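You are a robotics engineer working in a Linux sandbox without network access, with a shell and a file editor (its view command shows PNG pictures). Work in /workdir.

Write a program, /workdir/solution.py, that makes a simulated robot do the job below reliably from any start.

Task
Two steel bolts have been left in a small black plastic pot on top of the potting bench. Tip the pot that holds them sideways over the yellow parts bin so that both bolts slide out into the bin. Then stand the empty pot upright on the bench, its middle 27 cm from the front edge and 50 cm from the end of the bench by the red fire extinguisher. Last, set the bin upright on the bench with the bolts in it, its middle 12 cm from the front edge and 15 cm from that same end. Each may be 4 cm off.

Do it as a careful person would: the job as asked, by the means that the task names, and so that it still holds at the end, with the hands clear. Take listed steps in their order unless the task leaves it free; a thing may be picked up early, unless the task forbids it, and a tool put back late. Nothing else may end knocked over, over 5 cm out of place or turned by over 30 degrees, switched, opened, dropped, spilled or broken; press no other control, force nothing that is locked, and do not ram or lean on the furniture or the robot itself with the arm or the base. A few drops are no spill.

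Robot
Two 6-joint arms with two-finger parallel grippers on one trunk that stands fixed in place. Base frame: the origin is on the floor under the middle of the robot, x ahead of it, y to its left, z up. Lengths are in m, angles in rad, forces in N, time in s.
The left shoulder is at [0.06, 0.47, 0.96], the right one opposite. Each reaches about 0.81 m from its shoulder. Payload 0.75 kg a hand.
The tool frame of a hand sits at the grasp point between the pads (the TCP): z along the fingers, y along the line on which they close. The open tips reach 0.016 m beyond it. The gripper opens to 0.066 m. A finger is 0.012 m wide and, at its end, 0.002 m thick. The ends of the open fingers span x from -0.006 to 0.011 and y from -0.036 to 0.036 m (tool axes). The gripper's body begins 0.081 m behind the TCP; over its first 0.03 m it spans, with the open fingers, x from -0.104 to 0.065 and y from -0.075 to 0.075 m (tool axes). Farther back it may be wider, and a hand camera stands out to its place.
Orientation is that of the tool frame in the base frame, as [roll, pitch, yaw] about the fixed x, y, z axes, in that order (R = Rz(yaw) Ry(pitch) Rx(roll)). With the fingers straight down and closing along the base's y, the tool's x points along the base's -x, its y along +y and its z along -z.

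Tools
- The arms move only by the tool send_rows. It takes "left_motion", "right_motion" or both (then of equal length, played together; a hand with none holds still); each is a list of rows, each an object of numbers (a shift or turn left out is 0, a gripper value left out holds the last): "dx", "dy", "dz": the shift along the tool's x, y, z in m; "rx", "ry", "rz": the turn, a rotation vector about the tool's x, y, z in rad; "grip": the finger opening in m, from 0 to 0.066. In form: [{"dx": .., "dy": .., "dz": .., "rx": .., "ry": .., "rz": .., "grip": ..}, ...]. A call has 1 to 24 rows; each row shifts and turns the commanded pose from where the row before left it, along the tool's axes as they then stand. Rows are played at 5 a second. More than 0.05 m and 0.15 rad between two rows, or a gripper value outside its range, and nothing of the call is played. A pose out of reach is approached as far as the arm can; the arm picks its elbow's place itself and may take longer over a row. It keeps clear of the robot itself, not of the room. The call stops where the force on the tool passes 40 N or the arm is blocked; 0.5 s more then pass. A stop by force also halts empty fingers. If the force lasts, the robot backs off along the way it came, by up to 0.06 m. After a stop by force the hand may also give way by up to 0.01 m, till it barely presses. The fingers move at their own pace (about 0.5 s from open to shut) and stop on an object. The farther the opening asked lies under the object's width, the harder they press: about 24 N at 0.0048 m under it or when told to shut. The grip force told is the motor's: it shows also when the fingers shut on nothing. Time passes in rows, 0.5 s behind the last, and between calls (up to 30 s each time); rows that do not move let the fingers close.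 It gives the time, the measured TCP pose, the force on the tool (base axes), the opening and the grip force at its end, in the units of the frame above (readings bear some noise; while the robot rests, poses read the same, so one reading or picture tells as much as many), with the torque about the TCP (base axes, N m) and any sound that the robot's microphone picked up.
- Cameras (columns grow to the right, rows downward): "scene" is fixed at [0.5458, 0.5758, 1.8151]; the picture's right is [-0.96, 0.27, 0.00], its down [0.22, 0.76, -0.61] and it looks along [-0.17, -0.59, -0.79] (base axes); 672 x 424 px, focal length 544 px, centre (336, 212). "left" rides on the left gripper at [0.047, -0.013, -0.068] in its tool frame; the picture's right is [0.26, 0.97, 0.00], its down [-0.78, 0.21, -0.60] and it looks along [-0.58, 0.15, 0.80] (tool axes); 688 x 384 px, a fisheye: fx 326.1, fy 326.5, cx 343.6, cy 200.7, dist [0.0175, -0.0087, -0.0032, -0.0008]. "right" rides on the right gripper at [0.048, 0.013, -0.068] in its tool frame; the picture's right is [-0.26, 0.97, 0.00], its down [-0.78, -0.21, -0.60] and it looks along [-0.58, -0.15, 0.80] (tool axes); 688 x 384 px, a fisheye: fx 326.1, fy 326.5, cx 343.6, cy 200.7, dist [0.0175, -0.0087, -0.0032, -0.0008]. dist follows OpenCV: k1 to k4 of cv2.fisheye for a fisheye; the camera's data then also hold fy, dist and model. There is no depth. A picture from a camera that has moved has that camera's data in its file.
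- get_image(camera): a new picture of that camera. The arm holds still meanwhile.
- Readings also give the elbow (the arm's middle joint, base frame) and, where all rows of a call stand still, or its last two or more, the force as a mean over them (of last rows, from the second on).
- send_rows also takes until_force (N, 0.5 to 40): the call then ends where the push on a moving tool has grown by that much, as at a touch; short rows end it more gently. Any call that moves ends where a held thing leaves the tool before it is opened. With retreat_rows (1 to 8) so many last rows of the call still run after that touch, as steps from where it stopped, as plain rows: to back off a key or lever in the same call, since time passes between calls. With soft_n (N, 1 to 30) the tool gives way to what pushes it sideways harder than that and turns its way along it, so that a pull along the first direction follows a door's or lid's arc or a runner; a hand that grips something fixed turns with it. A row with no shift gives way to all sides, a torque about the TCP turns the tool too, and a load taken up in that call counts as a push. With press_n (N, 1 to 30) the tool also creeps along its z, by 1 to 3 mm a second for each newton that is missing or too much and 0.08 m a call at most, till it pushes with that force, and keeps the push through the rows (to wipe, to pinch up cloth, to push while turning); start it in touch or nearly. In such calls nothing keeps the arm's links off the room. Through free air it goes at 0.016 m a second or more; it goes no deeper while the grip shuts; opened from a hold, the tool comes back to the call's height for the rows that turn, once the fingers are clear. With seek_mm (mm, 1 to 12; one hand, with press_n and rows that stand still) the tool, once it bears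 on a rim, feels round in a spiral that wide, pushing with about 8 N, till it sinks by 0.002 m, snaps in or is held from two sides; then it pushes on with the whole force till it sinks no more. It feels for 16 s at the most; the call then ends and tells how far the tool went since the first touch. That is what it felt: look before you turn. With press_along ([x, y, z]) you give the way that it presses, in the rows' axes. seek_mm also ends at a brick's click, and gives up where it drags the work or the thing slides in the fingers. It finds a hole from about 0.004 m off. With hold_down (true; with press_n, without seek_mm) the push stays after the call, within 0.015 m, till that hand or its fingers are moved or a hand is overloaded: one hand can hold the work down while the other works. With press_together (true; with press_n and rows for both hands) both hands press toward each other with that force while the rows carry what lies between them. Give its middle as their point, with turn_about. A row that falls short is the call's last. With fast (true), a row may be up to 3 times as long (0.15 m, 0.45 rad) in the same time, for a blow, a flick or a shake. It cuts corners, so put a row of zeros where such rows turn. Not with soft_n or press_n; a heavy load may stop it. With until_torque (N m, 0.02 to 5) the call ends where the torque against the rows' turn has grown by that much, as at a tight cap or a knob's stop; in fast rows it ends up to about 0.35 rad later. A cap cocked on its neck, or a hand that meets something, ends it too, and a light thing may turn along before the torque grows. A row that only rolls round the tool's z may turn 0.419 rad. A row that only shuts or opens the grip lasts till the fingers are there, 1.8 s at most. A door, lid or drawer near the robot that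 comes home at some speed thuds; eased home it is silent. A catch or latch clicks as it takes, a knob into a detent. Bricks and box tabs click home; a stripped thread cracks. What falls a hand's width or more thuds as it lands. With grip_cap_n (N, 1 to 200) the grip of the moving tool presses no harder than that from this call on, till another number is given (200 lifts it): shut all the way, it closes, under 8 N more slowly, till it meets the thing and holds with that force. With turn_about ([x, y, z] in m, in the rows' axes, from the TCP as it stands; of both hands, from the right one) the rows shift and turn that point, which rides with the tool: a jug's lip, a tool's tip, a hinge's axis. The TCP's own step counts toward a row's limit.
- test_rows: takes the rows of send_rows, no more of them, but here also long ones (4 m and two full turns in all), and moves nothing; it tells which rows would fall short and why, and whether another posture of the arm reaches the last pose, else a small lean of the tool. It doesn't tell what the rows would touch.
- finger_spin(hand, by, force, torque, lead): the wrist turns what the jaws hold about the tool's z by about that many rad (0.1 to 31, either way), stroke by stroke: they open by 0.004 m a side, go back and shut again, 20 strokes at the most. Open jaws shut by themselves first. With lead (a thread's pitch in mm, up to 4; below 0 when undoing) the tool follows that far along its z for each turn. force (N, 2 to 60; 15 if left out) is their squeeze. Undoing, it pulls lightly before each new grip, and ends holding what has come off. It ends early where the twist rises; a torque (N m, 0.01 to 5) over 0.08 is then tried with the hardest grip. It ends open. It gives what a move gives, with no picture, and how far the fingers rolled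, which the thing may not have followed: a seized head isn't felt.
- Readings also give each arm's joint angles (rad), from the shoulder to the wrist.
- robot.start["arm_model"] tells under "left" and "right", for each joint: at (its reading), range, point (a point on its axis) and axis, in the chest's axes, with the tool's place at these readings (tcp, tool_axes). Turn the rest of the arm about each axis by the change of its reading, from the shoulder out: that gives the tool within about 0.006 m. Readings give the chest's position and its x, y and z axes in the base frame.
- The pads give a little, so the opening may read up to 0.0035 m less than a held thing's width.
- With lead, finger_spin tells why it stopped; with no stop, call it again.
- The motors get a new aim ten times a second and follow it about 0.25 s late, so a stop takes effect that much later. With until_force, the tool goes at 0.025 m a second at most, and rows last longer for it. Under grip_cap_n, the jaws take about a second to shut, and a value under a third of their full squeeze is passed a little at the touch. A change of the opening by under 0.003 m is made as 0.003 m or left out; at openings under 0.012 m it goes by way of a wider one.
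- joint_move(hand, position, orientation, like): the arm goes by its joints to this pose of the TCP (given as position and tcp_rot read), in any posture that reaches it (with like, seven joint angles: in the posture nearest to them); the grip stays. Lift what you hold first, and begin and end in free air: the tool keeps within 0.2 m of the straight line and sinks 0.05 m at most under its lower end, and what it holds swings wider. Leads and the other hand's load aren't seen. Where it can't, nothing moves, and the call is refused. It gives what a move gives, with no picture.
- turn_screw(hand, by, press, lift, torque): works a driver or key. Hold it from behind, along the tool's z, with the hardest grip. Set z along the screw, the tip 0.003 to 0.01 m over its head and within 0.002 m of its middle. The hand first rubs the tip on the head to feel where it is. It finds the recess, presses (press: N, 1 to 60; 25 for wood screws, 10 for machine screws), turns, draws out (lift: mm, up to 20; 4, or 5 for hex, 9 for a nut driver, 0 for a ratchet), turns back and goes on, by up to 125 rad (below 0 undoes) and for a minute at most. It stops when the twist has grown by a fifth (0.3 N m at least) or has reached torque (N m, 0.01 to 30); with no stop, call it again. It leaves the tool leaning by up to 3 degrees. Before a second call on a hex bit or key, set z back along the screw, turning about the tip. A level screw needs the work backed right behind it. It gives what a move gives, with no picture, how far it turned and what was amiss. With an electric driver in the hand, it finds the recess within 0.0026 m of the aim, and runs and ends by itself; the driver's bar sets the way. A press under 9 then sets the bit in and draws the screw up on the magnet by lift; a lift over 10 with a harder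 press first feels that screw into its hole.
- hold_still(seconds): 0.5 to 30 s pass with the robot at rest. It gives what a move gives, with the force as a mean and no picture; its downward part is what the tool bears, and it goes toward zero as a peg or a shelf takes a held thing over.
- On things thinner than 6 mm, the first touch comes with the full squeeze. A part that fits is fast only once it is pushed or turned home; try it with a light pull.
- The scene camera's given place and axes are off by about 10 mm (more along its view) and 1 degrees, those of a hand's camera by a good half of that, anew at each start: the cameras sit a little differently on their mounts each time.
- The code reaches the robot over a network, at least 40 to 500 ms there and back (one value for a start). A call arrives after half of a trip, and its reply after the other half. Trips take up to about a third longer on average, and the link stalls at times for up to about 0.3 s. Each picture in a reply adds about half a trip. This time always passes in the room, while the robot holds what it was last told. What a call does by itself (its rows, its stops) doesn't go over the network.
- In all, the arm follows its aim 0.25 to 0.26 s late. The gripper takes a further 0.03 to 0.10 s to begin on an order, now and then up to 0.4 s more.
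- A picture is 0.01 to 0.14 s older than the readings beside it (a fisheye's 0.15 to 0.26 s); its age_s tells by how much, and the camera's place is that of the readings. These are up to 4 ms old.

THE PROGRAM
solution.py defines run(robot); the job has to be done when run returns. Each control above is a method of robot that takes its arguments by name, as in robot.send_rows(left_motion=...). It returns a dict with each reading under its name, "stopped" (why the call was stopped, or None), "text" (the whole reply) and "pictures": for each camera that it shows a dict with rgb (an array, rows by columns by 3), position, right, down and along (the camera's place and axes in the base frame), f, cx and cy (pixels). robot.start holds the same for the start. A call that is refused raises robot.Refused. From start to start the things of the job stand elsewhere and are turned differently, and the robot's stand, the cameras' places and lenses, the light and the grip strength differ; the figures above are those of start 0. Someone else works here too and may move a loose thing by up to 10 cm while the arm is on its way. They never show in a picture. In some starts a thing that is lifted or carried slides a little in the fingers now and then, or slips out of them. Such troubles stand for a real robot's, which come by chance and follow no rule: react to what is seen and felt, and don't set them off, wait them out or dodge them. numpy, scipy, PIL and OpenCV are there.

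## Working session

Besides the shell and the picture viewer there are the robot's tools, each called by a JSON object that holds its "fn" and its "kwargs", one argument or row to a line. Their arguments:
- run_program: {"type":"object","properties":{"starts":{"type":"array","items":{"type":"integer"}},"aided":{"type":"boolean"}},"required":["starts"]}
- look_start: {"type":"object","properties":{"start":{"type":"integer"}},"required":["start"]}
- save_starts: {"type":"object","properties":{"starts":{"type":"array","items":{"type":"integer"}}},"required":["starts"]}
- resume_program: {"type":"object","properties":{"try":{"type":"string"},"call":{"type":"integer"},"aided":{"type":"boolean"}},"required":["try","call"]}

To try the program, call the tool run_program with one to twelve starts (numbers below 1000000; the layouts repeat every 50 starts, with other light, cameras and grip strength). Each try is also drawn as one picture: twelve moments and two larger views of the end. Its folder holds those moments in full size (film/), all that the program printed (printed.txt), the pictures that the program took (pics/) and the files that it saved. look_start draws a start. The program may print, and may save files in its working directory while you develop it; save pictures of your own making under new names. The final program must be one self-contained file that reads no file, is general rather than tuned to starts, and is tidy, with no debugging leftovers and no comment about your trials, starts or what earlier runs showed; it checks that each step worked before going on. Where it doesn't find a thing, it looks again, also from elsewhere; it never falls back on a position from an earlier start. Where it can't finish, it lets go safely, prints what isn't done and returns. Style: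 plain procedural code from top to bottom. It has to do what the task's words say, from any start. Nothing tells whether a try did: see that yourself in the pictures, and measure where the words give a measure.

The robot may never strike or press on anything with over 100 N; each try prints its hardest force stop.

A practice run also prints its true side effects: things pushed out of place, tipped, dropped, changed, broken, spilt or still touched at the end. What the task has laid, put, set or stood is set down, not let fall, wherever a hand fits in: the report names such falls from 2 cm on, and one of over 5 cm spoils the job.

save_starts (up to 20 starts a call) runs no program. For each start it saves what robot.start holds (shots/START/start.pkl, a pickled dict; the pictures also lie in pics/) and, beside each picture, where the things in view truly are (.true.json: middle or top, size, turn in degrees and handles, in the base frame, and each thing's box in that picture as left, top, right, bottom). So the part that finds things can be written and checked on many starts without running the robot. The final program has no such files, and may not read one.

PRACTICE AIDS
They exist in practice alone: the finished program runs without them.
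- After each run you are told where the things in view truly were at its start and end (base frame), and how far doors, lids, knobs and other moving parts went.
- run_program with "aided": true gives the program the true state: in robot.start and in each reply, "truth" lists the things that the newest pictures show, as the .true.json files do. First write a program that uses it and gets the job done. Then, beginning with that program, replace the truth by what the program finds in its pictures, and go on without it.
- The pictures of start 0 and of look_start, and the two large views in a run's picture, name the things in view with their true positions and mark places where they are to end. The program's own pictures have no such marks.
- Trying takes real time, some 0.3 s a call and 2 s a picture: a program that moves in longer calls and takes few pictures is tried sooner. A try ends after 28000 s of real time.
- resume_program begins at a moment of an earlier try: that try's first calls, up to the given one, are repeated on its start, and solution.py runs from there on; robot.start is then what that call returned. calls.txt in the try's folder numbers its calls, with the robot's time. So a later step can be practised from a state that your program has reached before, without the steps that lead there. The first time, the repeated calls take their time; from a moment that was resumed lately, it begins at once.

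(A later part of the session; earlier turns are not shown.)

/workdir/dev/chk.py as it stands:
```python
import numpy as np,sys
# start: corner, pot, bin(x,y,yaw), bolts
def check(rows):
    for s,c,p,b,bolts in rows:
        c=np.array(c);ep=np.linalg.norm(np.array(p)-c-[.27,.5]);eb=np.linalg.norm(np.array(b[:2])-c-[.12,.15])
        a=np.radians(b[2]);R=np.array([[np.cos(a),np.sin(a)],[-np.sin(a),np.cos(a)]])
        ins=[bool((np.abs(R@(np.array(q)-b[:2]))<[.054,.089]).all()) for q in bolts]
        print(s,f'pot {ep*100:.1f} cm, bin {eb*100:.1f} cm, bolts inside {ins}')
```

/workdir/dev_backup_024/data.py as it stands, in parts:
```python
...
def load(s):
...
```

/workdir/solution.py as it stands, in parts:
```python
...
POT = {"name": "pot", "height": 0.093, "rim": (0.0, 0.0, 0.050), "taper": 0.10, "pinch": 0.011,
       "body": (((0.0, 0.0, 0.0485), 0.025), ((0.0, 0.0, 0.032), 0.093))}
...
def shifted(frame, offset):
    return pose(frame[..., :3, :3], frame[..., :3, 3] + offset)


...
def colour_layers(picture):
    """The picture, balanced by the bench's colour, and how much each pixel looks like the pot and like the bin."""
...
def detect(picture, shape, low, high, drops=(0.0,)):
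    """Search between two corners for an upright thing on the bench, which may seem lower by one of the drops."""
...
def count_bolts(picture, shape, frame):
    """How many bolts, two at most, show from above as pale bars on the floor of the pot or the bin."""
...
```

View /workdir/runs/026_start137/film.png

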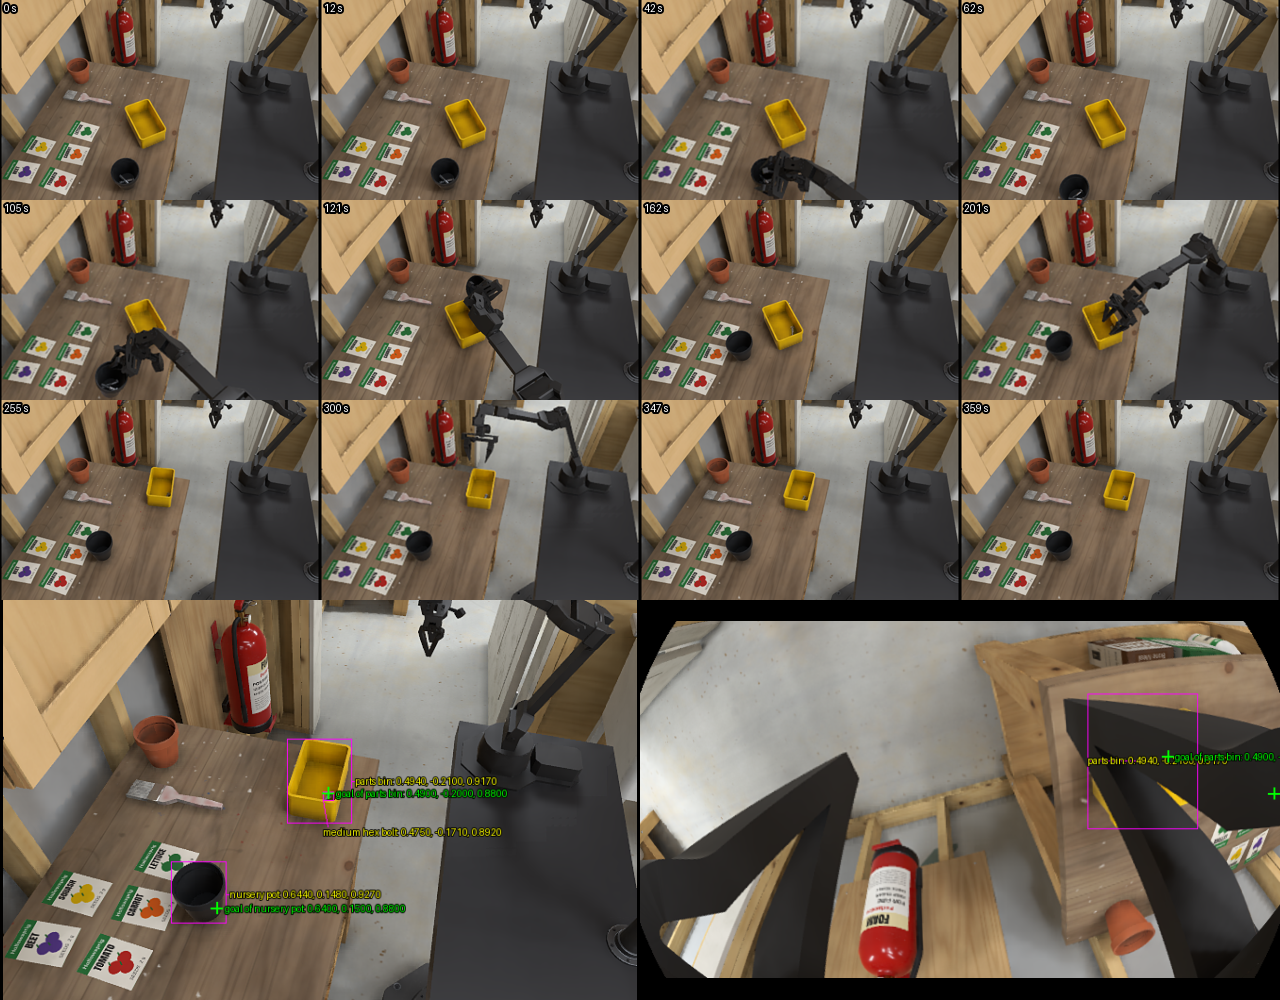

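View /workdir/runs/026_start424/film.png

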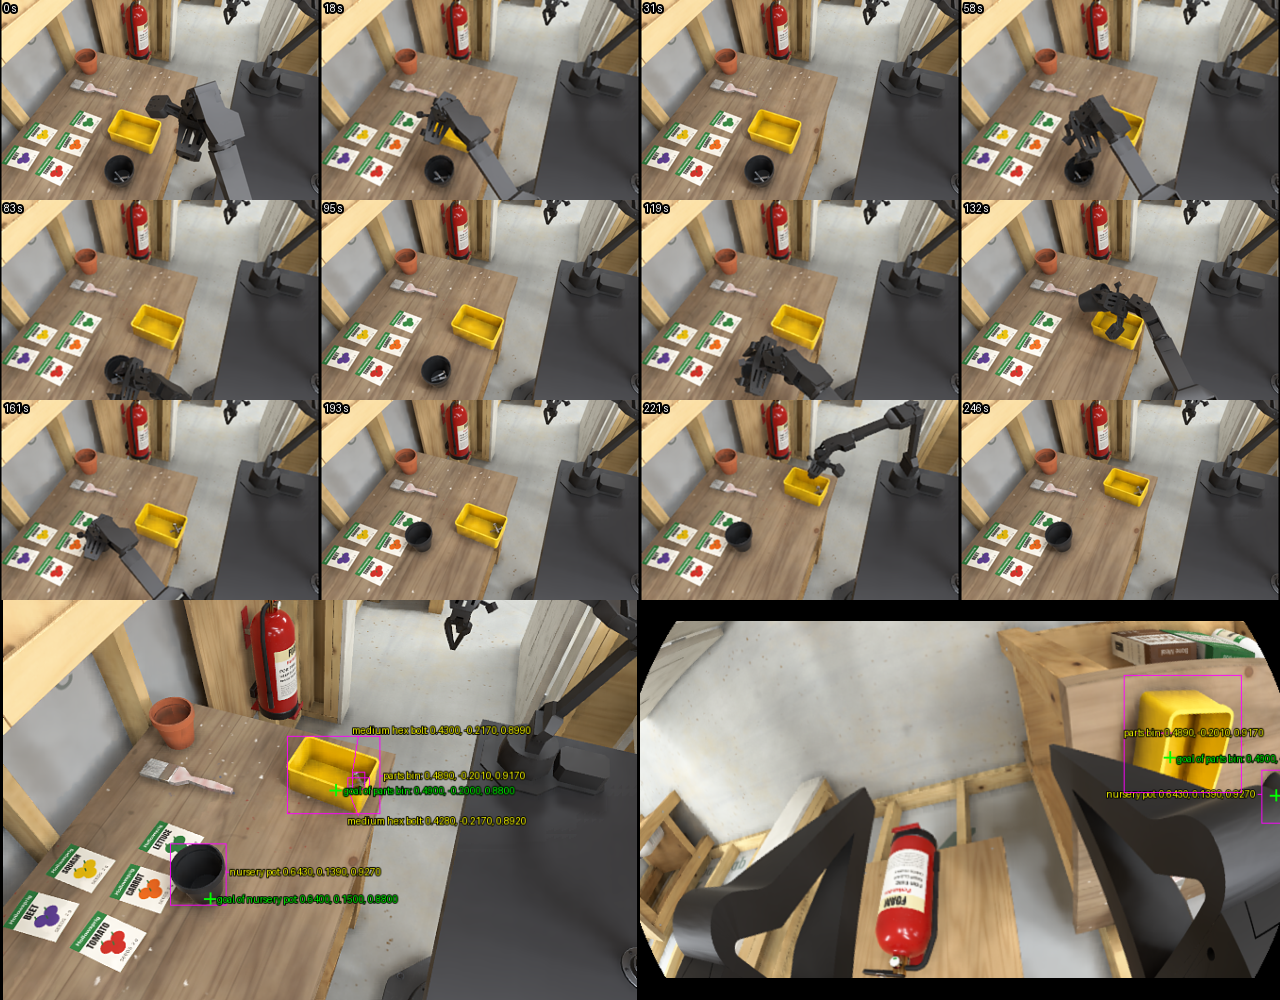

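View /workdir/runs/026_start137/pics/202_right.png

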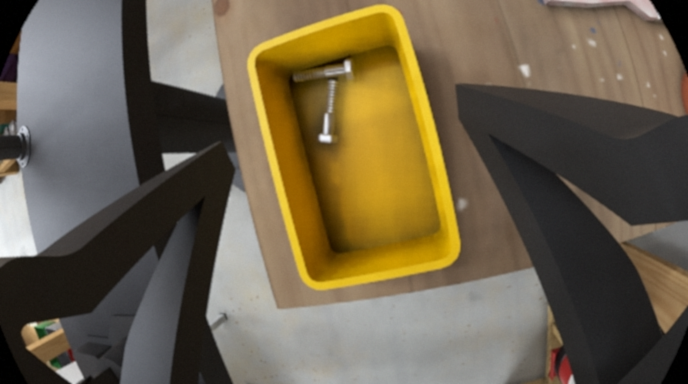

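```bash
cd /workdir; sed -n 1,400p runs/026_start137/calls.txt | cut -c1-150 | awk 'NR>85' | head -100
```

```text
86 198.7 s get_image
87 201.0 s send_rows
88 202.1 s send_rows
89 202.6 s get_image
90 204.5 s send_rows
91 205.7 s send_rows
92 207.0 s send_rows
93 207.4 s get_image
94 209.7 s send_rows
95 211.0 s send_rows
96 212.5 s send_rows
97 213.0 s get_image
98 215.2 s send_rows
99 216.6 s send_rows
100 219.1 s send_rows
101 220.7 s send_rows
102 222.2 s send_rows
103 223.8 s send_rows
104 225.3 s send_rows
105 226.8 s send_rows
106 228.4 s send_rows
107 229.9 s send_rows
108 231.4 s send_rows
109 232.8 s send_rows
110 234.7 s send_rows
111 235.9 s send_rows
112 241.6 s send_rows
113 243.0 s send_rows
114 243.4 s get_image
115 248.1 s send_rows
116 248.6 s get_image
117 254.2 s send_rows
118 254.6 s get_image
119 259.6 s send_rows
120 260.0 s get_image
121 262.2 s send_rows
122 263.4 s send_rows
123 264.5 s send_rows
124 264.9 s get_image
125 267.2 s send_rows
126 267.6 s get_image
127 269.9 s send_rows
128 271.3 s send_rows
129 272.8 s send_rows
130 273.3 s get_image
131 275.8 s send_rows
132 277.1 s send_rows
133 278.5 s send_rows
134 280.4 s send_rows
135 284.2 s send_rows
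136 284.6 s get_image
137 290.7 s send_rows
138 291.1 s get_image
139 296.5 s send_rows
140 300.0 s send_rows
141 300.4 s get_image
142 306.1 s send_rows
143 306.5 s get_image
144 311.2 s send_rows
145 311.6 s get_image
146 313.9 s send_rows
147 315.1 s send_rows
148 316.2 s send_rows
149 316.7 s get_image
150 318.8 s send_rows
151 319.2 s get_image
152 321.4 s send_rows
153 322.7 s send_rows
154 324.2 s send_rows
155 324.7 s get_image
156 326.9 s send_rows
157 328.1 s send_rows
158 329.2 s send_rows
159 330.7 s send_rows
160 332.3 s send_rows
161 333.8 s send_rows
162 335.4 s send_rows
163 336.9 s send_rows
164 338.4 s send_rows
165 339.8 s send_rows
166 341.7 s send_rows
167 343.1 s send_rows
168 346.6 s send_rows
169 347.0 s get_image
170 351.8 s send_rows
171 352.2 s get_image
172 357.9 s send_rows
173 358.3 s get_image
```

{"fn": "run_program", "kwargs": {
  "starts": [5100,6202,7306,8414,9517,10622,11728,12834,13938,24045,35148,46220]
}}

```text
start 5100: the program ran to its end; ended at 157 s after 92 calls; force stops 0; side effects: none; picture: runs/027_start5100/film.png
truly, at the start (base frame, m): nursery pot middle [0.493, 0.203, 0.926], turned 0.0 degrees; parts bin middle [0.482, -0.075, 0.917], turned 131.0 degrees; medium hex bolt middle [0.492, 0.206, 0.893], turned 26.0 degrees; medium hex bolt middle [0.497, 0.211, 0.902], turned -24.0 degrees; potting bench top top [0.63, 0.72, 0.88], turned 0.0 degrees; measuring jug middle [0.44, 0.6, 0.952], turned -90.0 degrees; funnel middle [0.6, 0.44, 0.942], turned 0.0 degrees; clay pot middle [0.43, 0.8, 0.927], turned 0.0 degrees
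truly, at the end (base frame, m): nursery pot middle [0.584, 0.151, 0.927], turned 2.0 degrees; parts bin middle [0.432, -0.19, 0.917], turned 129.0 degrees; medium hex bolt middle [0.418, -0.245, 0.89], turned -131.0 degrees; medium hex bolt middle [0.352, -0.211, 0.911], turned -133.0 degrees; funnel middle [0.6, 0.44, 0.942], turned 0.0 degrees
Done: both bolts are in the bin, and the pot and the bin stand at their places

start 6202: the program ran to its end; ended at 150 s after 86 calls; force stops 0; side effects: none; picture: runs/027_start6202/film.png
truly, at the start (base frame, m): nursery pot middle [0.412, 0.132, 0.926], turned 0.0 degrees; parts bin middle [0.421, -0.037, 0.917], turned 4.0 degrees; medium hex bolt middle [0.411, 0.135, 0.893], turned 26.0 degrees; medium hex bolt middle [0.416, 0.14, 0.902], turned -24.0 degrees; potting bench top top [0.58, 0.67, 0.88], turned 0.0 degrees; measuring jug middle [0.39, 0.55, 0.952], turned -90.0 degrees; funnel middle [0.55, 0.39, 0.942], turned 0.0 degrees; clay pot middle [0.38, 0.75, 0.927], turned 0.0 degrees; plant food cap middle [0.67, 0.53, 1.038], turned -90.0 degrees; plant food bottle middle [0.67, 0.53, 0.955], turned -90.0 degrees
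truly, at the end (base frame, m): nursery pot middle [0.536, 0.107, 0.927], turned 0.0 degrees; parts bin middle [0.385, -0.238, 0.917], turned 8.0 degrees; medium hex bolt middle [0.369, -0.245, 0.888], turned 19.0 degrees; medium hex bolt middle [0.352, -0.174, 0.892], turned -153.0 degrees; funnel middle [0.55, 0.39, 0.942], turned 0.0 degrees
Done: both bolts are in the bin, and the pot and the bin stand at their places

start 7306: the program ran to its end; ended at 206 s after 125 calls; force stops 0; side effects: none; picture: runs/027_start7306/film.png
truly, at the start (base frame, m): nursery pot middle [0.512, 0.312, 0.926], turned 0.0 degrees; parts bin middle [0.531, 0.139, 0.917], turned 35.0 degrees; medium hex bolt middle [0.511, 0.315, 0.893], turned 26.0 degrees; medium hex bolt middle [0.516, 0.32, 0.902], turned -24.0 degrees
truly, at the end (base frame, m): nursery pot middle [0.645, 0.211, 0.927], turned -21.0 degrees; parts bin middle [0.484, -0.158, 0.917], turned 8.0 degrees; medium hex bolt middle [0.46, -0.087, 0.892], turned 5.0 degrees; medium hex bolt middle [0.498, -0.104, 0.892], turned -156.0 degrees; measuring jug middle [0.49, 0.65, 0.952], turned -90.0 degrees; funnel middle [0.65, 0.49, 0.942], turned 0.0 degrees
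Done: both bolts are in the bin, and the pot and the bin stand at their places

start 8414: the program ran to its end; ended at 185 s after 97 calls; force stops 0; side effects: none; picture: runs/027_start8414/film.png
truly, at the start (base frame, m): nursery pot middle [0.462, 0.205, 0.926], turned 0.0 degrees; parts bin middle [0.433, 0.045, 0.917], turned -75.0 degrees; medium hex bolt middle [0.461, 0.208, 0.893], turned 26.0 degrees; medium hex bolt middle [0.466, 0.213, 0.902], turned -24.0 degrees; potting bench top top [0.63, 0.67, 0.88], turned 0.0 degrees; measuring jug middle [0.44, 0.55, 0.952], turned -90.0 degrees; clay pot middle [0.43, 0.75, 0.927], turned 0.0 degrees; funnel middle [0.6, 0.39, 0.942], turned 0.0 degrees; plant food cap middle [0.72, 0.53, 1.038], turned -90.0 degrees
truly, at the end (base frame, m): nursery pot middle [0.599, 0.095, 0.927], turned -20.0 degrees; parts bin middle [0.446, -0.257, 0.917], turned -95.0 degrees; medium hex bolt middle [0.429, -0.216, 0.889], turned -8.0 degrees; medium hex bolt middle [0.369, -0.268, 0.889], turned 91.0 degrees; funnel middle [0.6, 0.39, 0.942], turned 0.0 degrees
Done: both bolts are in the bin, and the pot and the bin stand at their places

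start 9517: the program ran to its end; ended at 172 s after 91 calls; force stops 0; side effects: none; picture: runs/027_start9517/film.png
truly, at the start (base frame, m): nursery pot middle [0.412, 0.202, 0.926], turned 0.0 degrees; parts bin middle [0.409, -0.018, 0.917], turned -89.0 degrees; medium hex bolt middle [0.411, 0.205, 0.893], turned 26.0 degrees; medium hex bolt middle [0.416, 0.21, 0.902], turned -24.0 degrees; measuring jug middle [0.39, 0.65, 0.952], turned -90.0 degrees; funnel middle [0.55, 0.49, 0.942], turned 0.0 degrees; plant food cap middle [0.67, 0.63, 1.038], turned -90.0 degrees
truly, at the end (base frame, m): nursery pot middle [0.544, 0.202, 0.927], turned 6.0 degrees; parts bin middle [0.387, -0.147, 0.917], turned -91.0 degrees; medium hex bolt middle [0.312, -0.161, 0.89], turned -91.0 degrees; medium hex bolt middle [0.407, -0.141, 0.889], turned 127.0 degrees
Done: both bolts are in the bin, and the pot and the bin stand at their places

start 10622: the program ran to its end; ended at 258 s after 117 calls; force stops 0; side effects: none; picture: runs/027_start10622/film.png
truly, at the start (base frame, m): nursery pot middle [0.462, 0.31, 0.926], turned 0.0 degrees; parts bin middle [0.499, 0.124, 0.917], turned 9.0 degrees; medium hex bolt middle [0.461, 0.313, 0.893], turned 26.0 degrees; medium hex bolt middle [0.466, 0.318, 0.902], turned -24.0 degrees; potting bench top top [0.63, 0.77, 0.88], turned 0.0 degrees
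truly, at the end (base frame, m): nursery pot middle [0.583, 0.182, 0.927], turned -69.0 degrees; parts bin middle [0.457, -0.151, 0.917], turned 1.0 degrees; medium hex bolt middle [0.413, -0.12, 0.89], turned 101.0 degrees; medium hex bolt middle [0.485, -0.133, 0.892], turned 116.0 degrees; potting bench top top [0.63, 0.77, 0.88], turned 0.0 degrees; measuring jug middle [0.44, 0.65, 0.952], turned -90.0 degrees; funnel middle [0.6, 0.49, 0.942], turned 0.0 degrees
Setback: the bin isn't where it was
Setback: the bin isn't where it was
Done: both bolts are in the bin, and the pot and the bin stand at their places

start 11728: the program ran to its end; ended at 176 s after 93 calls; force stops 0; side effects: none; picture: runs/027_start11728/film.png
truly, at the start (base frame, m): nursery pot middle [0.462, 0.119, 0.926], turned 0.0 degrees; parts bin middle [0.491, -0.071, 0.917], turned -135.0 degrees; medium hex bolt middle [0.461, 0.122, 0.893], turned 26.0 degrees; medium hex bolt middle [0.466, 0.127, 0.902], turned -24.0 degrees; potting bench top top [0.63, 0.67, 0.88], turned 0.0 degrees; measuring jug middle [0.44, 0.55, 0.952], turned -90.0 degrees; clay pot middle [0.43, 0.75, 0.927], turned 0.0 degrees; funnel middle [0.6, 0.39, 0.942], turned 0.0 degrees; plant food cap middle [0.72, 0.53, 1.038], turned -90.0 degrees
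truly, at the end (base frame, m): nursery pot middle [0.591, 0.092, 0.927], turned 13.0 degrees; parts bin middle [0.435, -0.255, 0.917], turned -137.0 degrees; medium hex bolt middle [0.381, -0.232, 0.89], turned 1.0 degrees; medium hex bolt middle [0.401, -0.187, 0.89], turned -147.0 degrees; funnel middle [0.6, 0.39, 0.942], turned 0.0 degrees
Done: both bolts are in the bin, and the pot and the bin stand at their places

start 12834: the program ran to its end; ended at 155 s after 89 calls; force stops 0; side effects: none; picture: runs/027_start12834/film.png
truly, at the start (base frame, m): nursery pot middle [0.367, 0.153, 0.926], turned 0.0 degrees; parts bin middle [0.342, -0.109, 0.917], turned -134.0 degrees; medium hex bolt middle [0.366, 0.156, 0.893], turned 26.0 degrees; medium hex bolt middle [0.371, 0.161, 0.902], turned -24.0 degrees; potting bench top top [0.58, 0.67, 0.88], turned 0.0 degrees; measuring jug middle [0.39, 0.55, 0.952], turned -90.0 degrees; funnel middle [0.55, 0.39, 0.942], turned 0.0 degrees; clay pot middle [0.38, 0.75, 0.927], turned 0.0 degrees; plant food cap middle [0.67, 0.53, 1.038], turned -90.0 degrees; plant food bottle middle [0.67, 0.53, 0.955], turned -90.0 degrees
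truly, at the end (base frame, m): nursery pot middle [0.537, 0.088, 0.927], turned 3.0 degrees; parts bin middle [0.384, -0.243, 0.917], turned -137.0 degrees; medium hex bolt middle [0.354, -0.231, 0.89], turned 137.0 degrees; medium hex bolt middle [0.375, -0.201, 0.89], turned 60.0 degrees; funnel middle [0.55, 0.39, 0.942], turned 0.0 degrees; plant food bottle middle [0.67, 0.53, 0.955], turned -90.0 degrees
Done: both bolts are in the bin, and the pot and the bin stand at their places

start 13938: the program ran to its end; ended at 174 s after 90 calls; force stops 0; side effects: none; picture: runs/027_start13938/film.png
truly, at the start (base frame, m): nursery pot middle [0.404, 0.153, 0.926], turned 0.0 degrees; parts bin middle [0.379, -0.069, 0.917], turned 20.0 degrees; medium hex bolt middle [0.403, 0.156, 0.893], turned 26.0 degrees; medium hex bolt middle [0.408, 0.161, 0.902], turned -24.0 degrees; potting bench top top [0.63, 0.67, 0.88], turned 0.0 degrees; measuring jug middle [0.44, 0.55, 0.952], turned -90.0 degrees; clay pot middle [0.43, 0.75, 0.927], turned 0.0 degrees; funnel middle [0.6, 0.39, 0.942], turned 0.0 degrees; plant food cap middle [0.72, 0.53, 1.038], turned -90.0 degrees
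truly, at the end (base frame, m): nursery pot middle [0.593, 0.095, 0.927], turned -1.0 degrees; parts bin middle [0.441, -0.251, 0.917], turned 20.0 degrees; medium hex bolt middle [0.427, -0.302, 0.892], turned 130.0 degrees; medium hex bolt middle [0.416, -0.201, 0.89], turned -37.0 degrees; funnel middle [0.6, 0.39, 0.942], turned 0.0 degrees
Done: both bolts are in the bin, and the pot and the bin stand at their places

start 24045: the program ran to its end; ended at 180 s after 90 calls; force stops 0; side effects: none; picture: runs/027_start24045/film.png
truly, at the start (base frame, m): nursery pot middle [0.462, 0.119, 0.926], turned 0.0 degrees; parts bin middle [0.484, -0.134, 0.917], turned -102.0 degrees; medium hex bolt middle [0.461, 0.122, 0.893], turned 26.0 degrees; medium hex bolt middle [0.466, 0.127, 0.902], turned -24.0 degrees; potting bench top top [0.63, 0.67, 0.88], turned 0.0 degrees; measuring jug middle [0.44, 0.55, 0.952], turned -90.0 degrees; clay pot middle [0.43, 0.75, 0.927], turned 0.0 degrees; funnel middle [0.6, 0.39, 0.942], turned 0.0 degrees; plant food cap middle [0.72, 0.53, 1.038], turned -90.0 degrees
truly, at the end (base frame, m): nursery pot middle [0.588, 0.097, 0.927], turned 17.0 degrees; parts bin middle [0.449, -0.251, 0.917], turned -102.0 degrees; medium hex bolt middle [0.488, -0.23, 0.89], turned 125.0 degrees; medium hex bolt middle [0.47, -0.232, 0.892], turned -62.0 degrees; funnel middle [0.6, 0.39, 0.942], turned 0.0 degrees
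Done: both bolts are in the bin, and the pot and the bin stand at their places

start 35148: the program ran to its end; ended at 143 s after 85 calls; force stops 0; side effects: none; picture: runs/027_start35148/film.png
truly, at the start (base frame, m): nursery pot middle [0.512, 0.251, 0.926], turned 0.0 degrees; parts bin middle [0.493, 0.069, 0.917], turned -156.0 degrees; medium hex bolt middle [0.511, 0.254, 0.893], turned 26.0 degrees; medium hex bolt middle [0.516, 0.259, 0.902], turned -24.0 degrees; potting bench top top [0.68, 0.72, 0.88], turned 0.0 degrees; measuring jug middle [0.49, 0.6, 0.952], turned -90.0 degrees; funnel middle [0.65, 0.44, 0.942], turned 0.0 degrees; clay pot middle [0.48, 0.8, 0.927], turned 0.0 degrees
truly, at the end (base frame, m): nursery pot middle [0.643, 0.148, 0.927], turned -11.0 degrees; parts bin middle [0.5, -0.214, 0.917], turned 170.0 degrees; medium hex bolt middle [0.524, -0.138, 0.89], turned 0.0 degrees; medium hex bolt middle [0.485, -0.168, 0.892], turned -11.0 degrees
Done: both bolts are in the bin, and the pot and the bin stand at their places

start 46220: the program ran to its end; ended at 167 s after 91 calls; force stops 0; side effects: none; picture: runs/027_start46220/film.png
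truly, at the start (base frame, m): nursery pot middle [0.347, 0.203, 0.926], turned 0.0 degrees; parts bin middle [0.374, 0.042, 0.917], turned -87.0 degrees; medium hex bolt middle [0.346, 0.206, 0.893], turned 26.0 degrees; medium hex bolt middle [0.351, 0.211, 0.902], turned -24.0 degrees; potting bench top top [0.58, 0.72, 0.88], turned 0.0 degrees; measuring jug middle [0.39, 0.6, 0.952], turned -90.0 degrees; funnel middle [0.55, 0.44, 0.942], turned 0.0 degrees; plant food cap middle [0.67, 0.58, 1.038], turned -90.0 degrees; clay pot middle [0.38, 0.8, 0.927], turned 0.0 degrees; plant food bottle middle [0.67, 0.58, 0.955], turned -90.0 degrees
truly, at the end (base frame, m): nursery pot middle [0.539, 0.138, 0.927], turned 3.0 degrees; parts bin middle [0.386, -0.213, 0.917], turned -95.0 degrees; medium hex bolt middle [0.316, -0.218, 0.892], turned 81.0 degrees; medium hex bolt middle [0.356, -0.231, 0.892], turned 37.0 degrees; funnel middle [0.55, 0.44, 0.942], turned 0.0 degrees
Done: both bolts are in the bin, and the pot and the bin stand at their places
```

```bash
cd /workdir/dev; python - <<'E'
from chk import check
check([(5100,(.32,-.35),(.584,.151),(.432,-.19,129),[(.418,-.245),(.352,-.211)]),
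(6202,(.27,-.40),(.536,.107),(.385,-.238,8),[(.369,-.245),(.352,-.174)]),
(7306,(.37,-.30),(.645,.211),(.484,-.158,8),[(.46,-.087),(.498,-.104)]),
(8414,(.32,-.40),(.599,.095),(.446,-.257,-95),[(.429,-.216),(.369,-.268)]),
(9517,(.27,-.30),(.544,.202),(.387,-.147,-91),[(.312,-.161),(.407,-.141)]),
(10622,(.32,-.30),(.583,.182),(.457,-.151,1),[(.413,-.12),(.485,-.133)]),
(11728,(.32,-.40),(.591,.092),(.435,-.255,-137),[(.381,-.232),(.401,-.187)]),
(12834,(.27,-.40),(.537,.088),(.384,-.243,-137),[(.354,-.231),(.375,-.201)]),
(13938,(.32,-.40),(.593,.095),(.441,-.251,20),[(.427,-.302),(.416,-.201)]),
(24045,(.32,-.40),(.588,.097),(.449,-.251,-102),[(.488,-.23),(.47,-.232)]),
(35148,(.37,-.35),(.643,.148),(.5,-.214,170),[(.524,-.138),(.485,-.168)]),
(46220,(.27,-.35),(.539,.138),(.386,-.213,-95),[(.316,-.218),(.356,-.231)])])
E
cd ..; md5sum solution.py runs/027_start46220/solution.py; cat runs/027_start10622/calls.txt | head -60 | tr '\n' ';'
```

```text
5100 pot 0.6 cm, bin 1.3 cm, bolts inside [True, True]
6202 pot 0.8 cm, bin 1.3 cm, bolts inside [True, True]
7306 pot 1.2 cm, bin 1.0 cm, bolts inside [True, True]
8414 pot 1.0 cm, bin 0.9 cm, bolts inside [True, True]
9517 pot 0.4 cm, bin 0.4 cm, bolts inside [True, True]
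10622 pot 1.9 cm, bin 1.7 cm, bolts inside [True, True]
11728 pot 0.8 cm, bin 0.7 cm, bolts inside [True, True]
12834 pot 1.2 cm, bin 0.9 cm, bolts inside [True, True]
13938 pot 0.6 cm, bin 0.1 cm, bolts inside [True, True]
24045 pot 0.4 cm, bin 0.9 cm, bolts inside [True, True]
35148 pot 0.4 cm, bin 1.7 cm, bolts inside [True, True]
46220 pot 1.2 cm, bin 1.4 cm, bolts inside [True, True]
d2fafc33427dd2acd766a59ffbbda046  solution.py
d2fafc33427dd2acd766a59ffbbda046  runs/027_start46220/solution.py
1 2.1 s send_rows;2 2.5 s get_image;3 8.1 s send_rows;4 8.4 s get_image;5 10.3 s send_rows;6 14.3 s send_rows;7 14.8 s get_image;8 20.1 s send_rows;9 20.5 s get_image;10 25.3 s send_rows;11 25.7 s get_image;12 30.4 s send_rows;13 30.8 s get_image;14 38.4 s send_rows;15 38.9 s get_image;16 40.9 s send_rows;17 42.2 s send_rows;18 42.6 s get_image;19 44.3 s send_rows;20 47.6 s send_rows;21 48.0 s get_image;22 52.0 s send_rows;23 52.4 s get_image;24 54.9 s send_rows;25 55.4 s get_image;26 60.8 s send_rows;27 61.2 s get_image;28 67.9 s send_rows;29 68.3 s get_image;30 70.1 s send_rows;31 70.5 s get_image;32 72.1 s send_rows;33 73.3 s send_rows;34 73.7 s get_image;35 75.3 s send_rows;36 77.2 s send_rows;37 79.6 s send_rows;38 80.0 s get_image;39 80.9 s get_image;40 85.2 s send_rows;41 85.7 s get_image;42 88.6 s send_rows;43 89.9 s send_rows;44 90.3 s get_image;45 96.6 s send_rows;46 98.5 s hold_still;47 101.6 s send_rows;48 107.3 s send_rows;49 113.1 s send_rows;50 115.4 s send_rows;51 115.8 s get_image;52 118.9 s send_rows;53 120.6 s send_rows;54 121.8 s send_rows;55 123.3 s send_rows;56 124.8 s send_rows;57 126.3 s send_rows;58 127.8 s send_rows;59 129.3 s send_rows;60 130.8 s send_rows;
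```

View /workdir/runs/027_start10622/film.png

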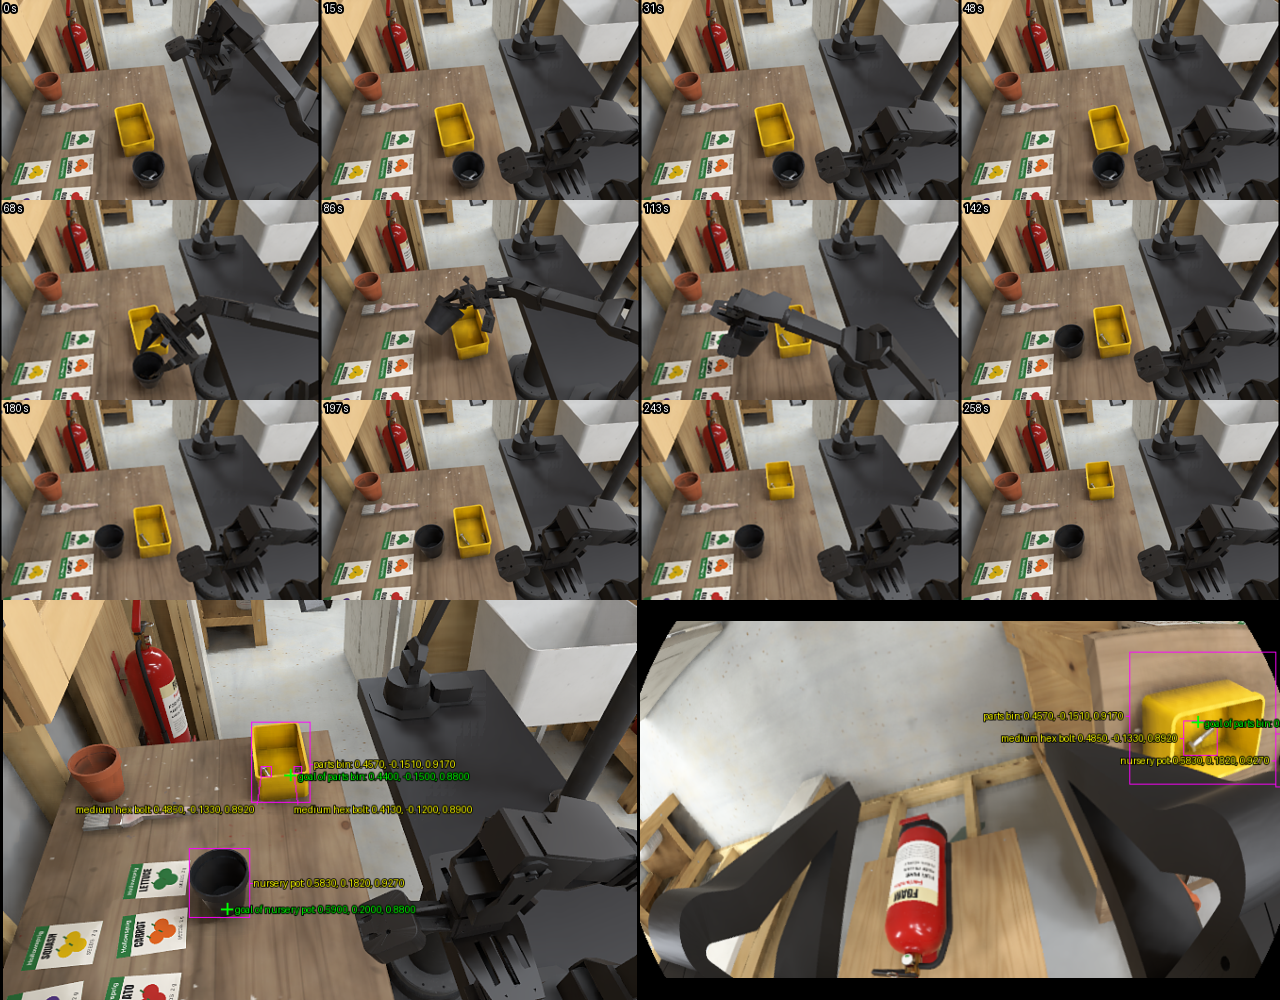

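View /workdir/runs/026_start319/film.png

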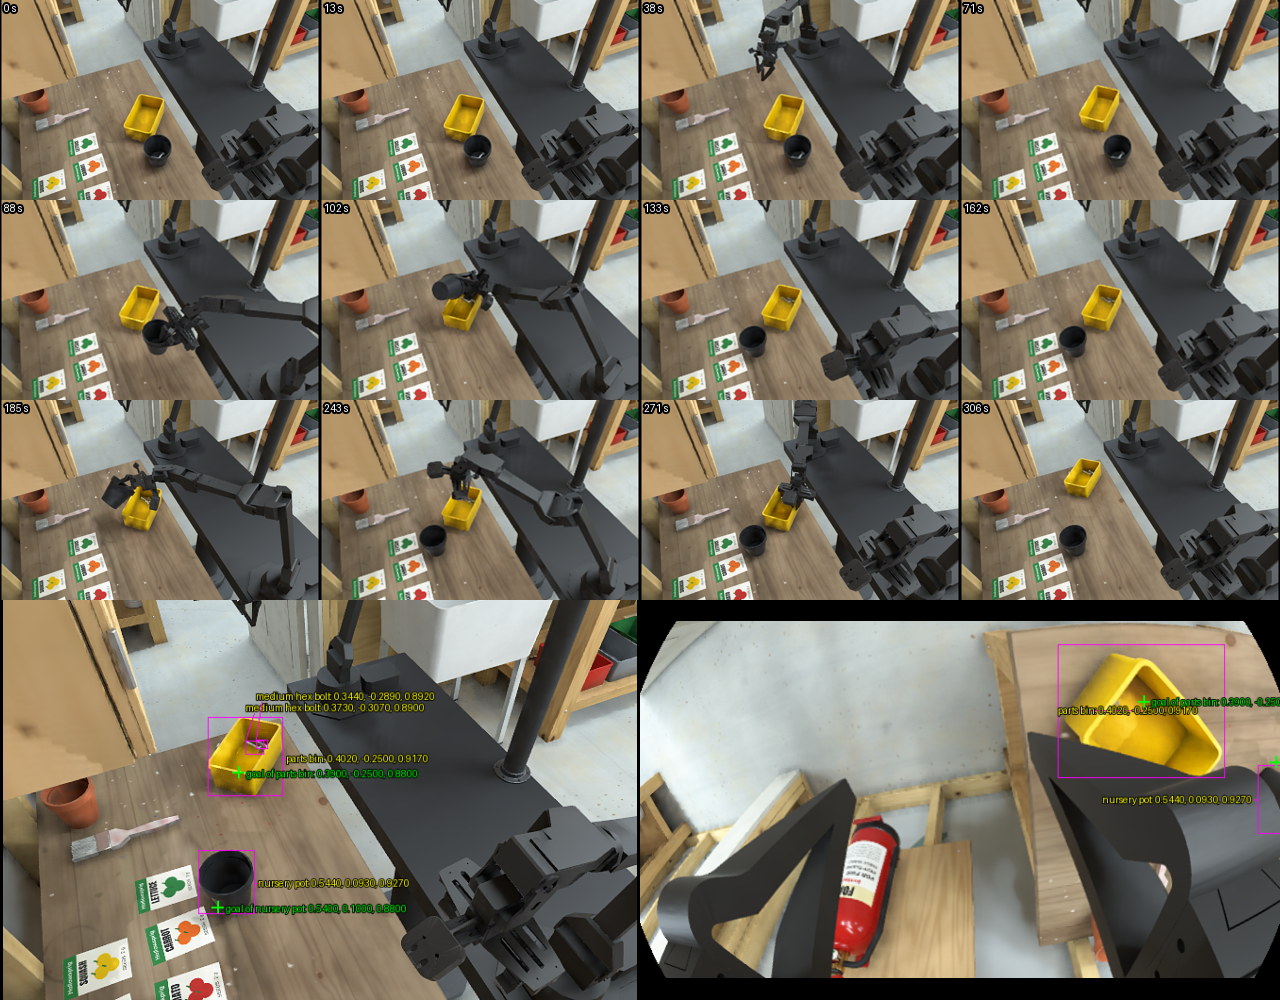

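```bash
cd /workdir; ls runs/026_start319/pics/*.png | xargs -n1 basename | tr '\n' ' '; echo; grep -n -E "hold_still" runs/026_start319/calls.txt; grep get_image runs/026_start319/calls.txt | tr '\n' ';'; echo; ls runs/027_start10622/pics/*.png | xargs -n1 basename | tr '\n' ' '; echo; grep get_image runs/027_start10622/calls.txt | tr '\n' ';'
```

```text
000_left.png 000_right.png 000_scene.png 001_scene.png 003_right.png 007_right.png 011_scene.png 013_left.png 016_left.png 018_left.png 021_scene.png 025_right.png 027_right.png 033_scene.png 035_left.png 038_left.png 040_left.png 043_left.png 046_scene.png 050_left.png 052_left.png 056_left.png 060_left.png 062_scene.png 064_scene.png 067_scene.png 074_left.png 093_scene.png 097_left.png 101_left.png 103_left.png 106_scene.png 109_left.png 112_left.png 115_left.png 120_left.png 121_scene.png 123_scene.png 126_scene.png 133_left.png 150_scene.png 153_left.png 157_left.png 159_left.png 162_scene.png 164_right.png 168_right.png 170_right.png 175_scene.png 192_scene.png 194_right.png 196_scene.png 
56:56 104.2 s hold_still
107:107 199.2 s hold_still
1 0.1 s get_image;3 5.0 s get_image;6 7.9 s get_image;9 13.4 s get_image;11 17.9 s get_image;13 21.8 s get_image;15 25.8 s get_image;17 29.5 s get_image;20 40.8 s get_image;22 43.3 s get_image;26 52.5 s get_image;28 56.1 s get_image;30 58.3 s get_image;32 61.4 s get_image;34 65.0 s get_image;36 71.1 s get_image;39 78.9 s get_image;41 80.9 s get_image;44 83.4 s get_image;48 88.4 s get_image;49 89.0 s get_image;51 92.9 s get_image;54 96.5 s get_image;59 110.2 s get_image;75 134.2 s get_image;78 142.4 s get_image;81 152.3 s get_image;83 155.9 s get_image;85 161.8 s get_image;88 169.9 s get_image;90 171.9 s get_image;93 174.4 s get_image;98 180.5 s get_image;99 181.1 s get_image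;101 184.9 s get_image;104 189.4 s get_image;110 205.9 s get_image;125 228.8 s get_image;128 236.8 s get_image;131 246.8 s get_image;133 250.0 s get_image;135 255.8 s get_image;137 260.7 s get_image;141 264.8 s get_image;143 266.7 s get_image;147 271.2 s get_image;163 294.4 s get_image;165 299.7 s get_image;167 305.6 s get_image;
000_left.png 000_right.png 000_scene.png 002_scene.png 005_right.png 009_scene.png 012_left.png 015_left.png 018_scene.png 021_left.png 024_left.png 028_scene.png 030_left.png 033_left.png 036_scene.png 039_left.png 041_left.png 045_left.png 050_left.png 051_scene.png 053_scene.png 056_scene.png 066_left.png 084_scene.png 086_left.png 089_left.png 091_scene.png 093_right.png 096_right.png 098_right.png 102_scene.png 104_left.png 106_left.png 109_scene.png 111_right.png 113_right.png 117_right.png 121_scene.png 138_scene.png 140_right.png 143_scene.png 
2 2.5 s get_image;4 8.4 s get_image;7 14.8 s get_image;9 20.5 s get_image;11 25.7 s get_image;13 30.8 s get_image;15 38.9 s get_image;18 42.6 s get_image;21 48.0 s get_image;23 52.4 s get_image;25 55.4 s get_image;27 61.2 s get_image;29 68.3 s get_image;31 70.5 s get_image;34 73.7 s get_image;38 80.0 s get_image;39 80.9 s get_image;41 85.7 s get_image;44 90.3 s get_image;51 115.8 s get_image;66 142.2 s get_image;68 148.8 s get_image;70 151.9 s get_image;72 159.0 s get_image;74 165.8 s get_image;76 169.7 s get_image;78 173.1 s get_image;81 180.5 s get_image;83 187.1 s get_image;85 190.1 s get_image;87 197.4 s get_image;89 204.4 s get_image;91 207.4 s get_image;94 211.7 s get_image;98 217.1 s get_image;113 243.9 s get_image;115 249.6 s get_image;117 257.4 s get_image;
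```

```bash
cd /workdir; python - <<'E'
import cv2,numpy as np
a=['runs/026_start319/pics/'+n for n in ('097_left.png','101_left.png','103_left.png','153_left.png')]+['runs/027_start10622/pics/'+n for n in ('093_right.png','096_right.png','098_right.png','117_right.png')]
im=[cv2.imread(p) for p in a]
for i,p in zip(im,a): cv2.putText(i,p[5:],(90,20),0,.55,(0,0,255),2)
cv2.imwrite('/tmp/m.png',np.vstack([np.hstack(im[i:i+2]) for i in range(0,8,2)]))
E
```

```text
(no output)
```

View /tmp/m.png

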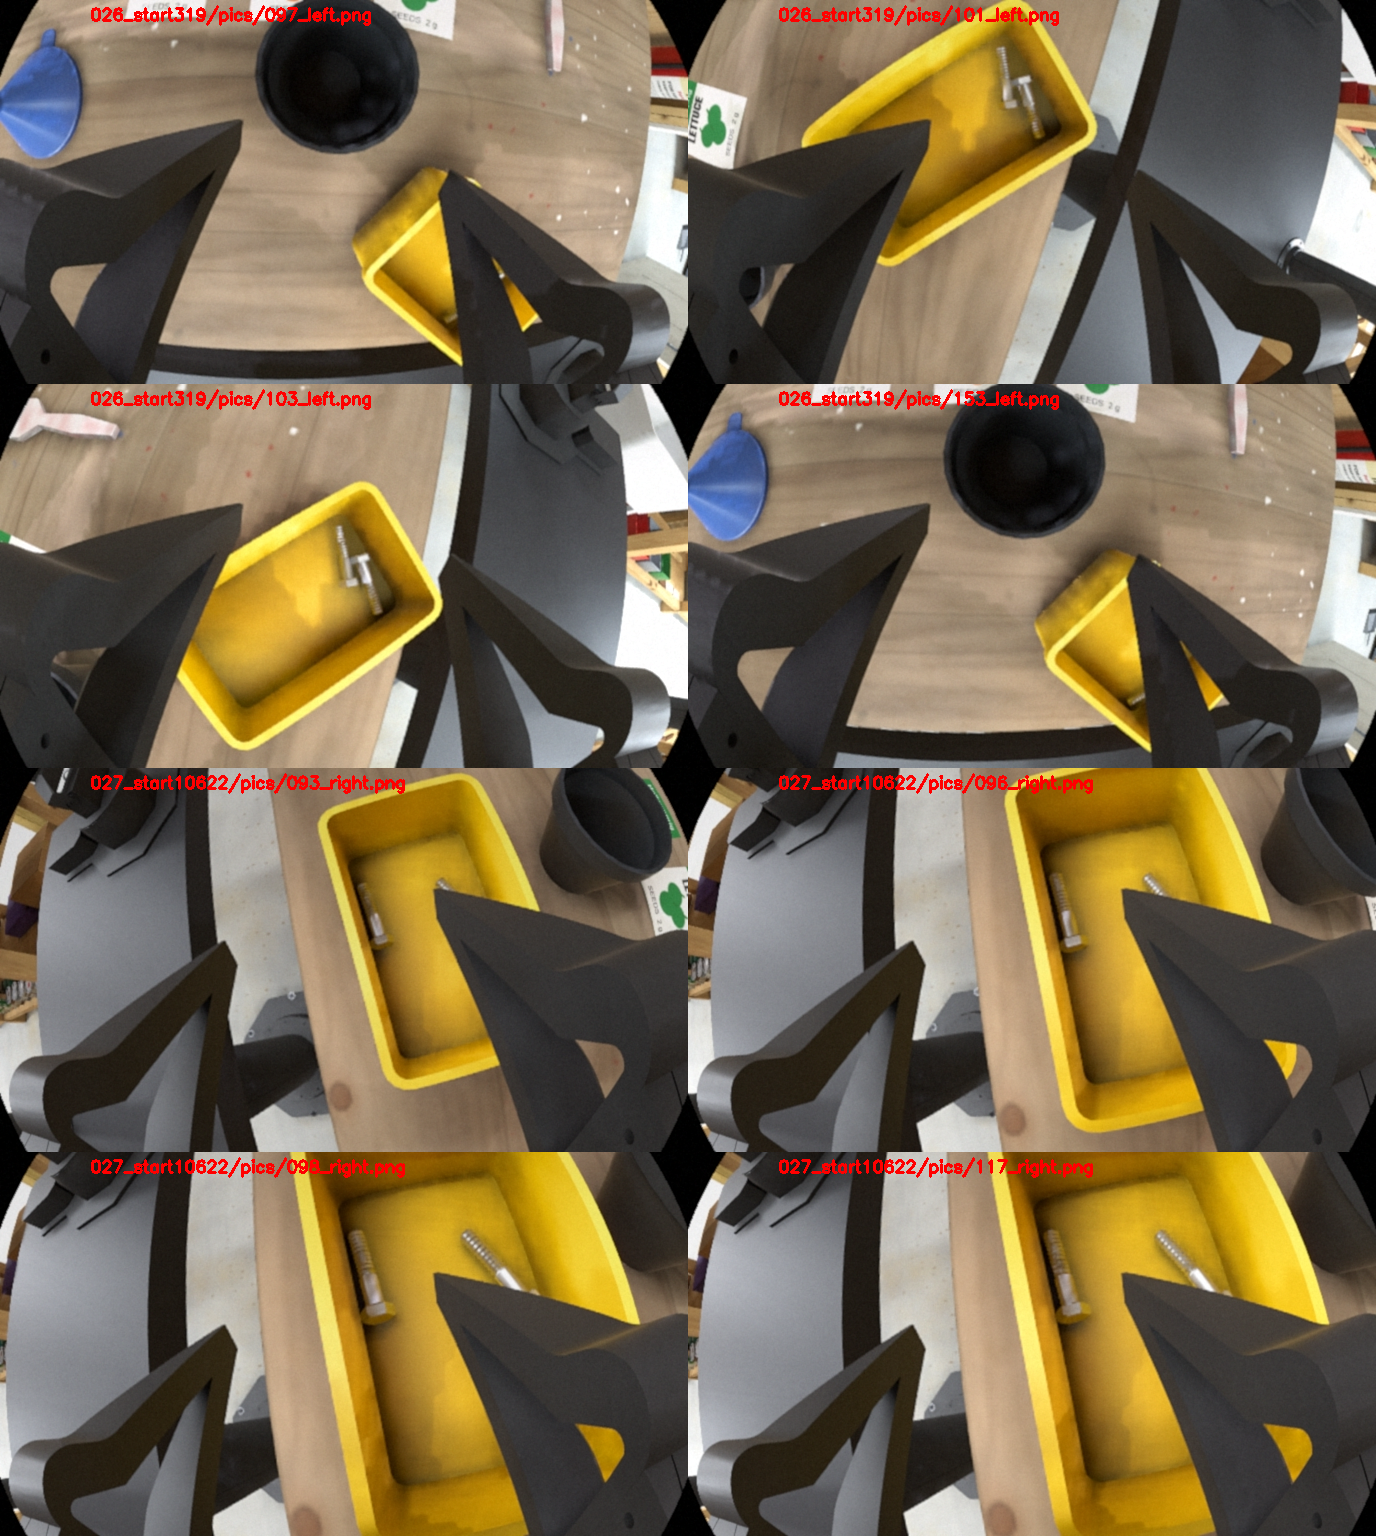

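```bash
cd /workdir; cat runs/026_start319/pics/097_left.json; echo; python - <<'E'
exec(open('/workdir/solution.py').read())
import json
ims=[]
for n in ('097_left','153_left'):
    p=json.load(open(f'runs/026_start319/pics/{n}.json'))
    p={k:(np.array(v) if isinstance(v,list) else v) for k,v in p.items()}
    p['rgb']=cv2.imread(f'runs/026_start319/pics/{n}.png')[...,::-1]
    raw=p['rgb'].copy()
    p.update(colour_layers(p))
    f,s=detect(p,POT,np.array([.4,-.05]),np.array([.7,.25]),(-.012,.004,.02))
    print(n,f[:3,3].round(3),s,'bolts',count_bolts(p,POT,f))
    for d in ([.004,0,0],[-.004,0,0],[0,.004,0],[0,-.004,0]): print('  ',d,count_bolts(p,POT,shifted(f,np.array(d))))
    ims.append(cv2.resize(np.uint8(np.clip(p['rgb'][0:170,240:440]*2.2,0,255))[...,::-1],None,fx=3,fy=3))
cv2.imwrite('/tmp/m.png',np.hstack(ims))
E
```

```text
{"position": [0.512, 0.111, 1.1664], "right": [-0.0223, -0.995, 0.0978], "down": [-0.9786, 0.0417, 0.2018], "along": [-0.2048, -0.0912, -0.9746], "f": 326.1, "cx": 343.6, "cy": 200.7, "fy": 326.5, "dist": [0.0175, -0.0087, -0.0032, -0.0008], "model": "fisheye", "age_s": 0.227}
097_left [0.55  0.094 0.971] 0.8541666666666666 bolts 1
   [0.004, 0, 0] 0
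   [-0.004, 0, 0] 1
   [0, 0.004, 0] 0
   [0, -0.004, 0] 1
153_left [0.549 0.09  0.971] 0.8541666666666666 bolts 0
   [0.004, 0, 0] 0
   [-0.004, 0, 0] 0
   [0, 0.004, 0] 0
   [0, -0.004, 0] 0
```

View /tmp/m.png

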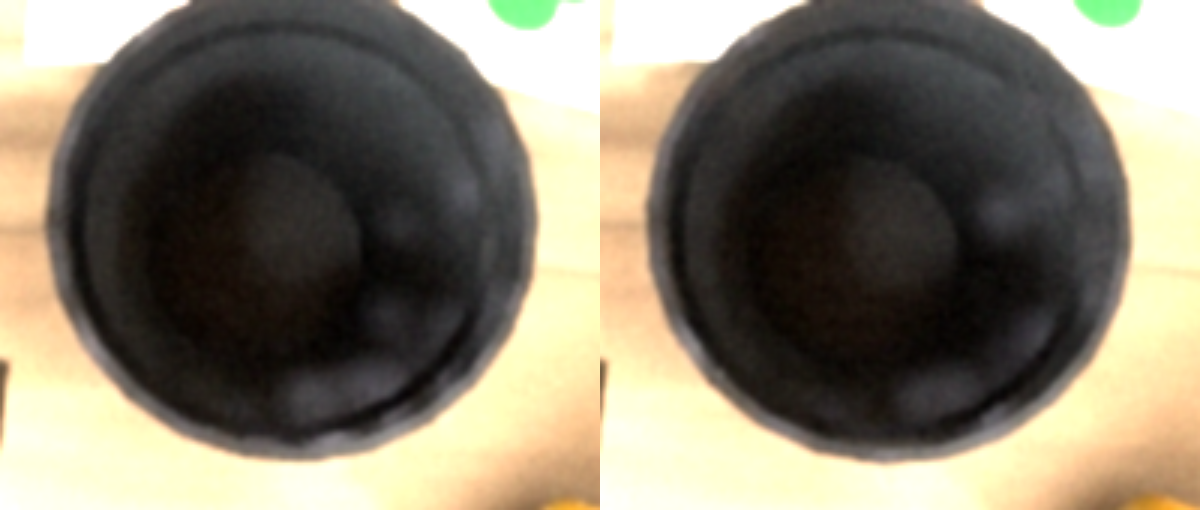

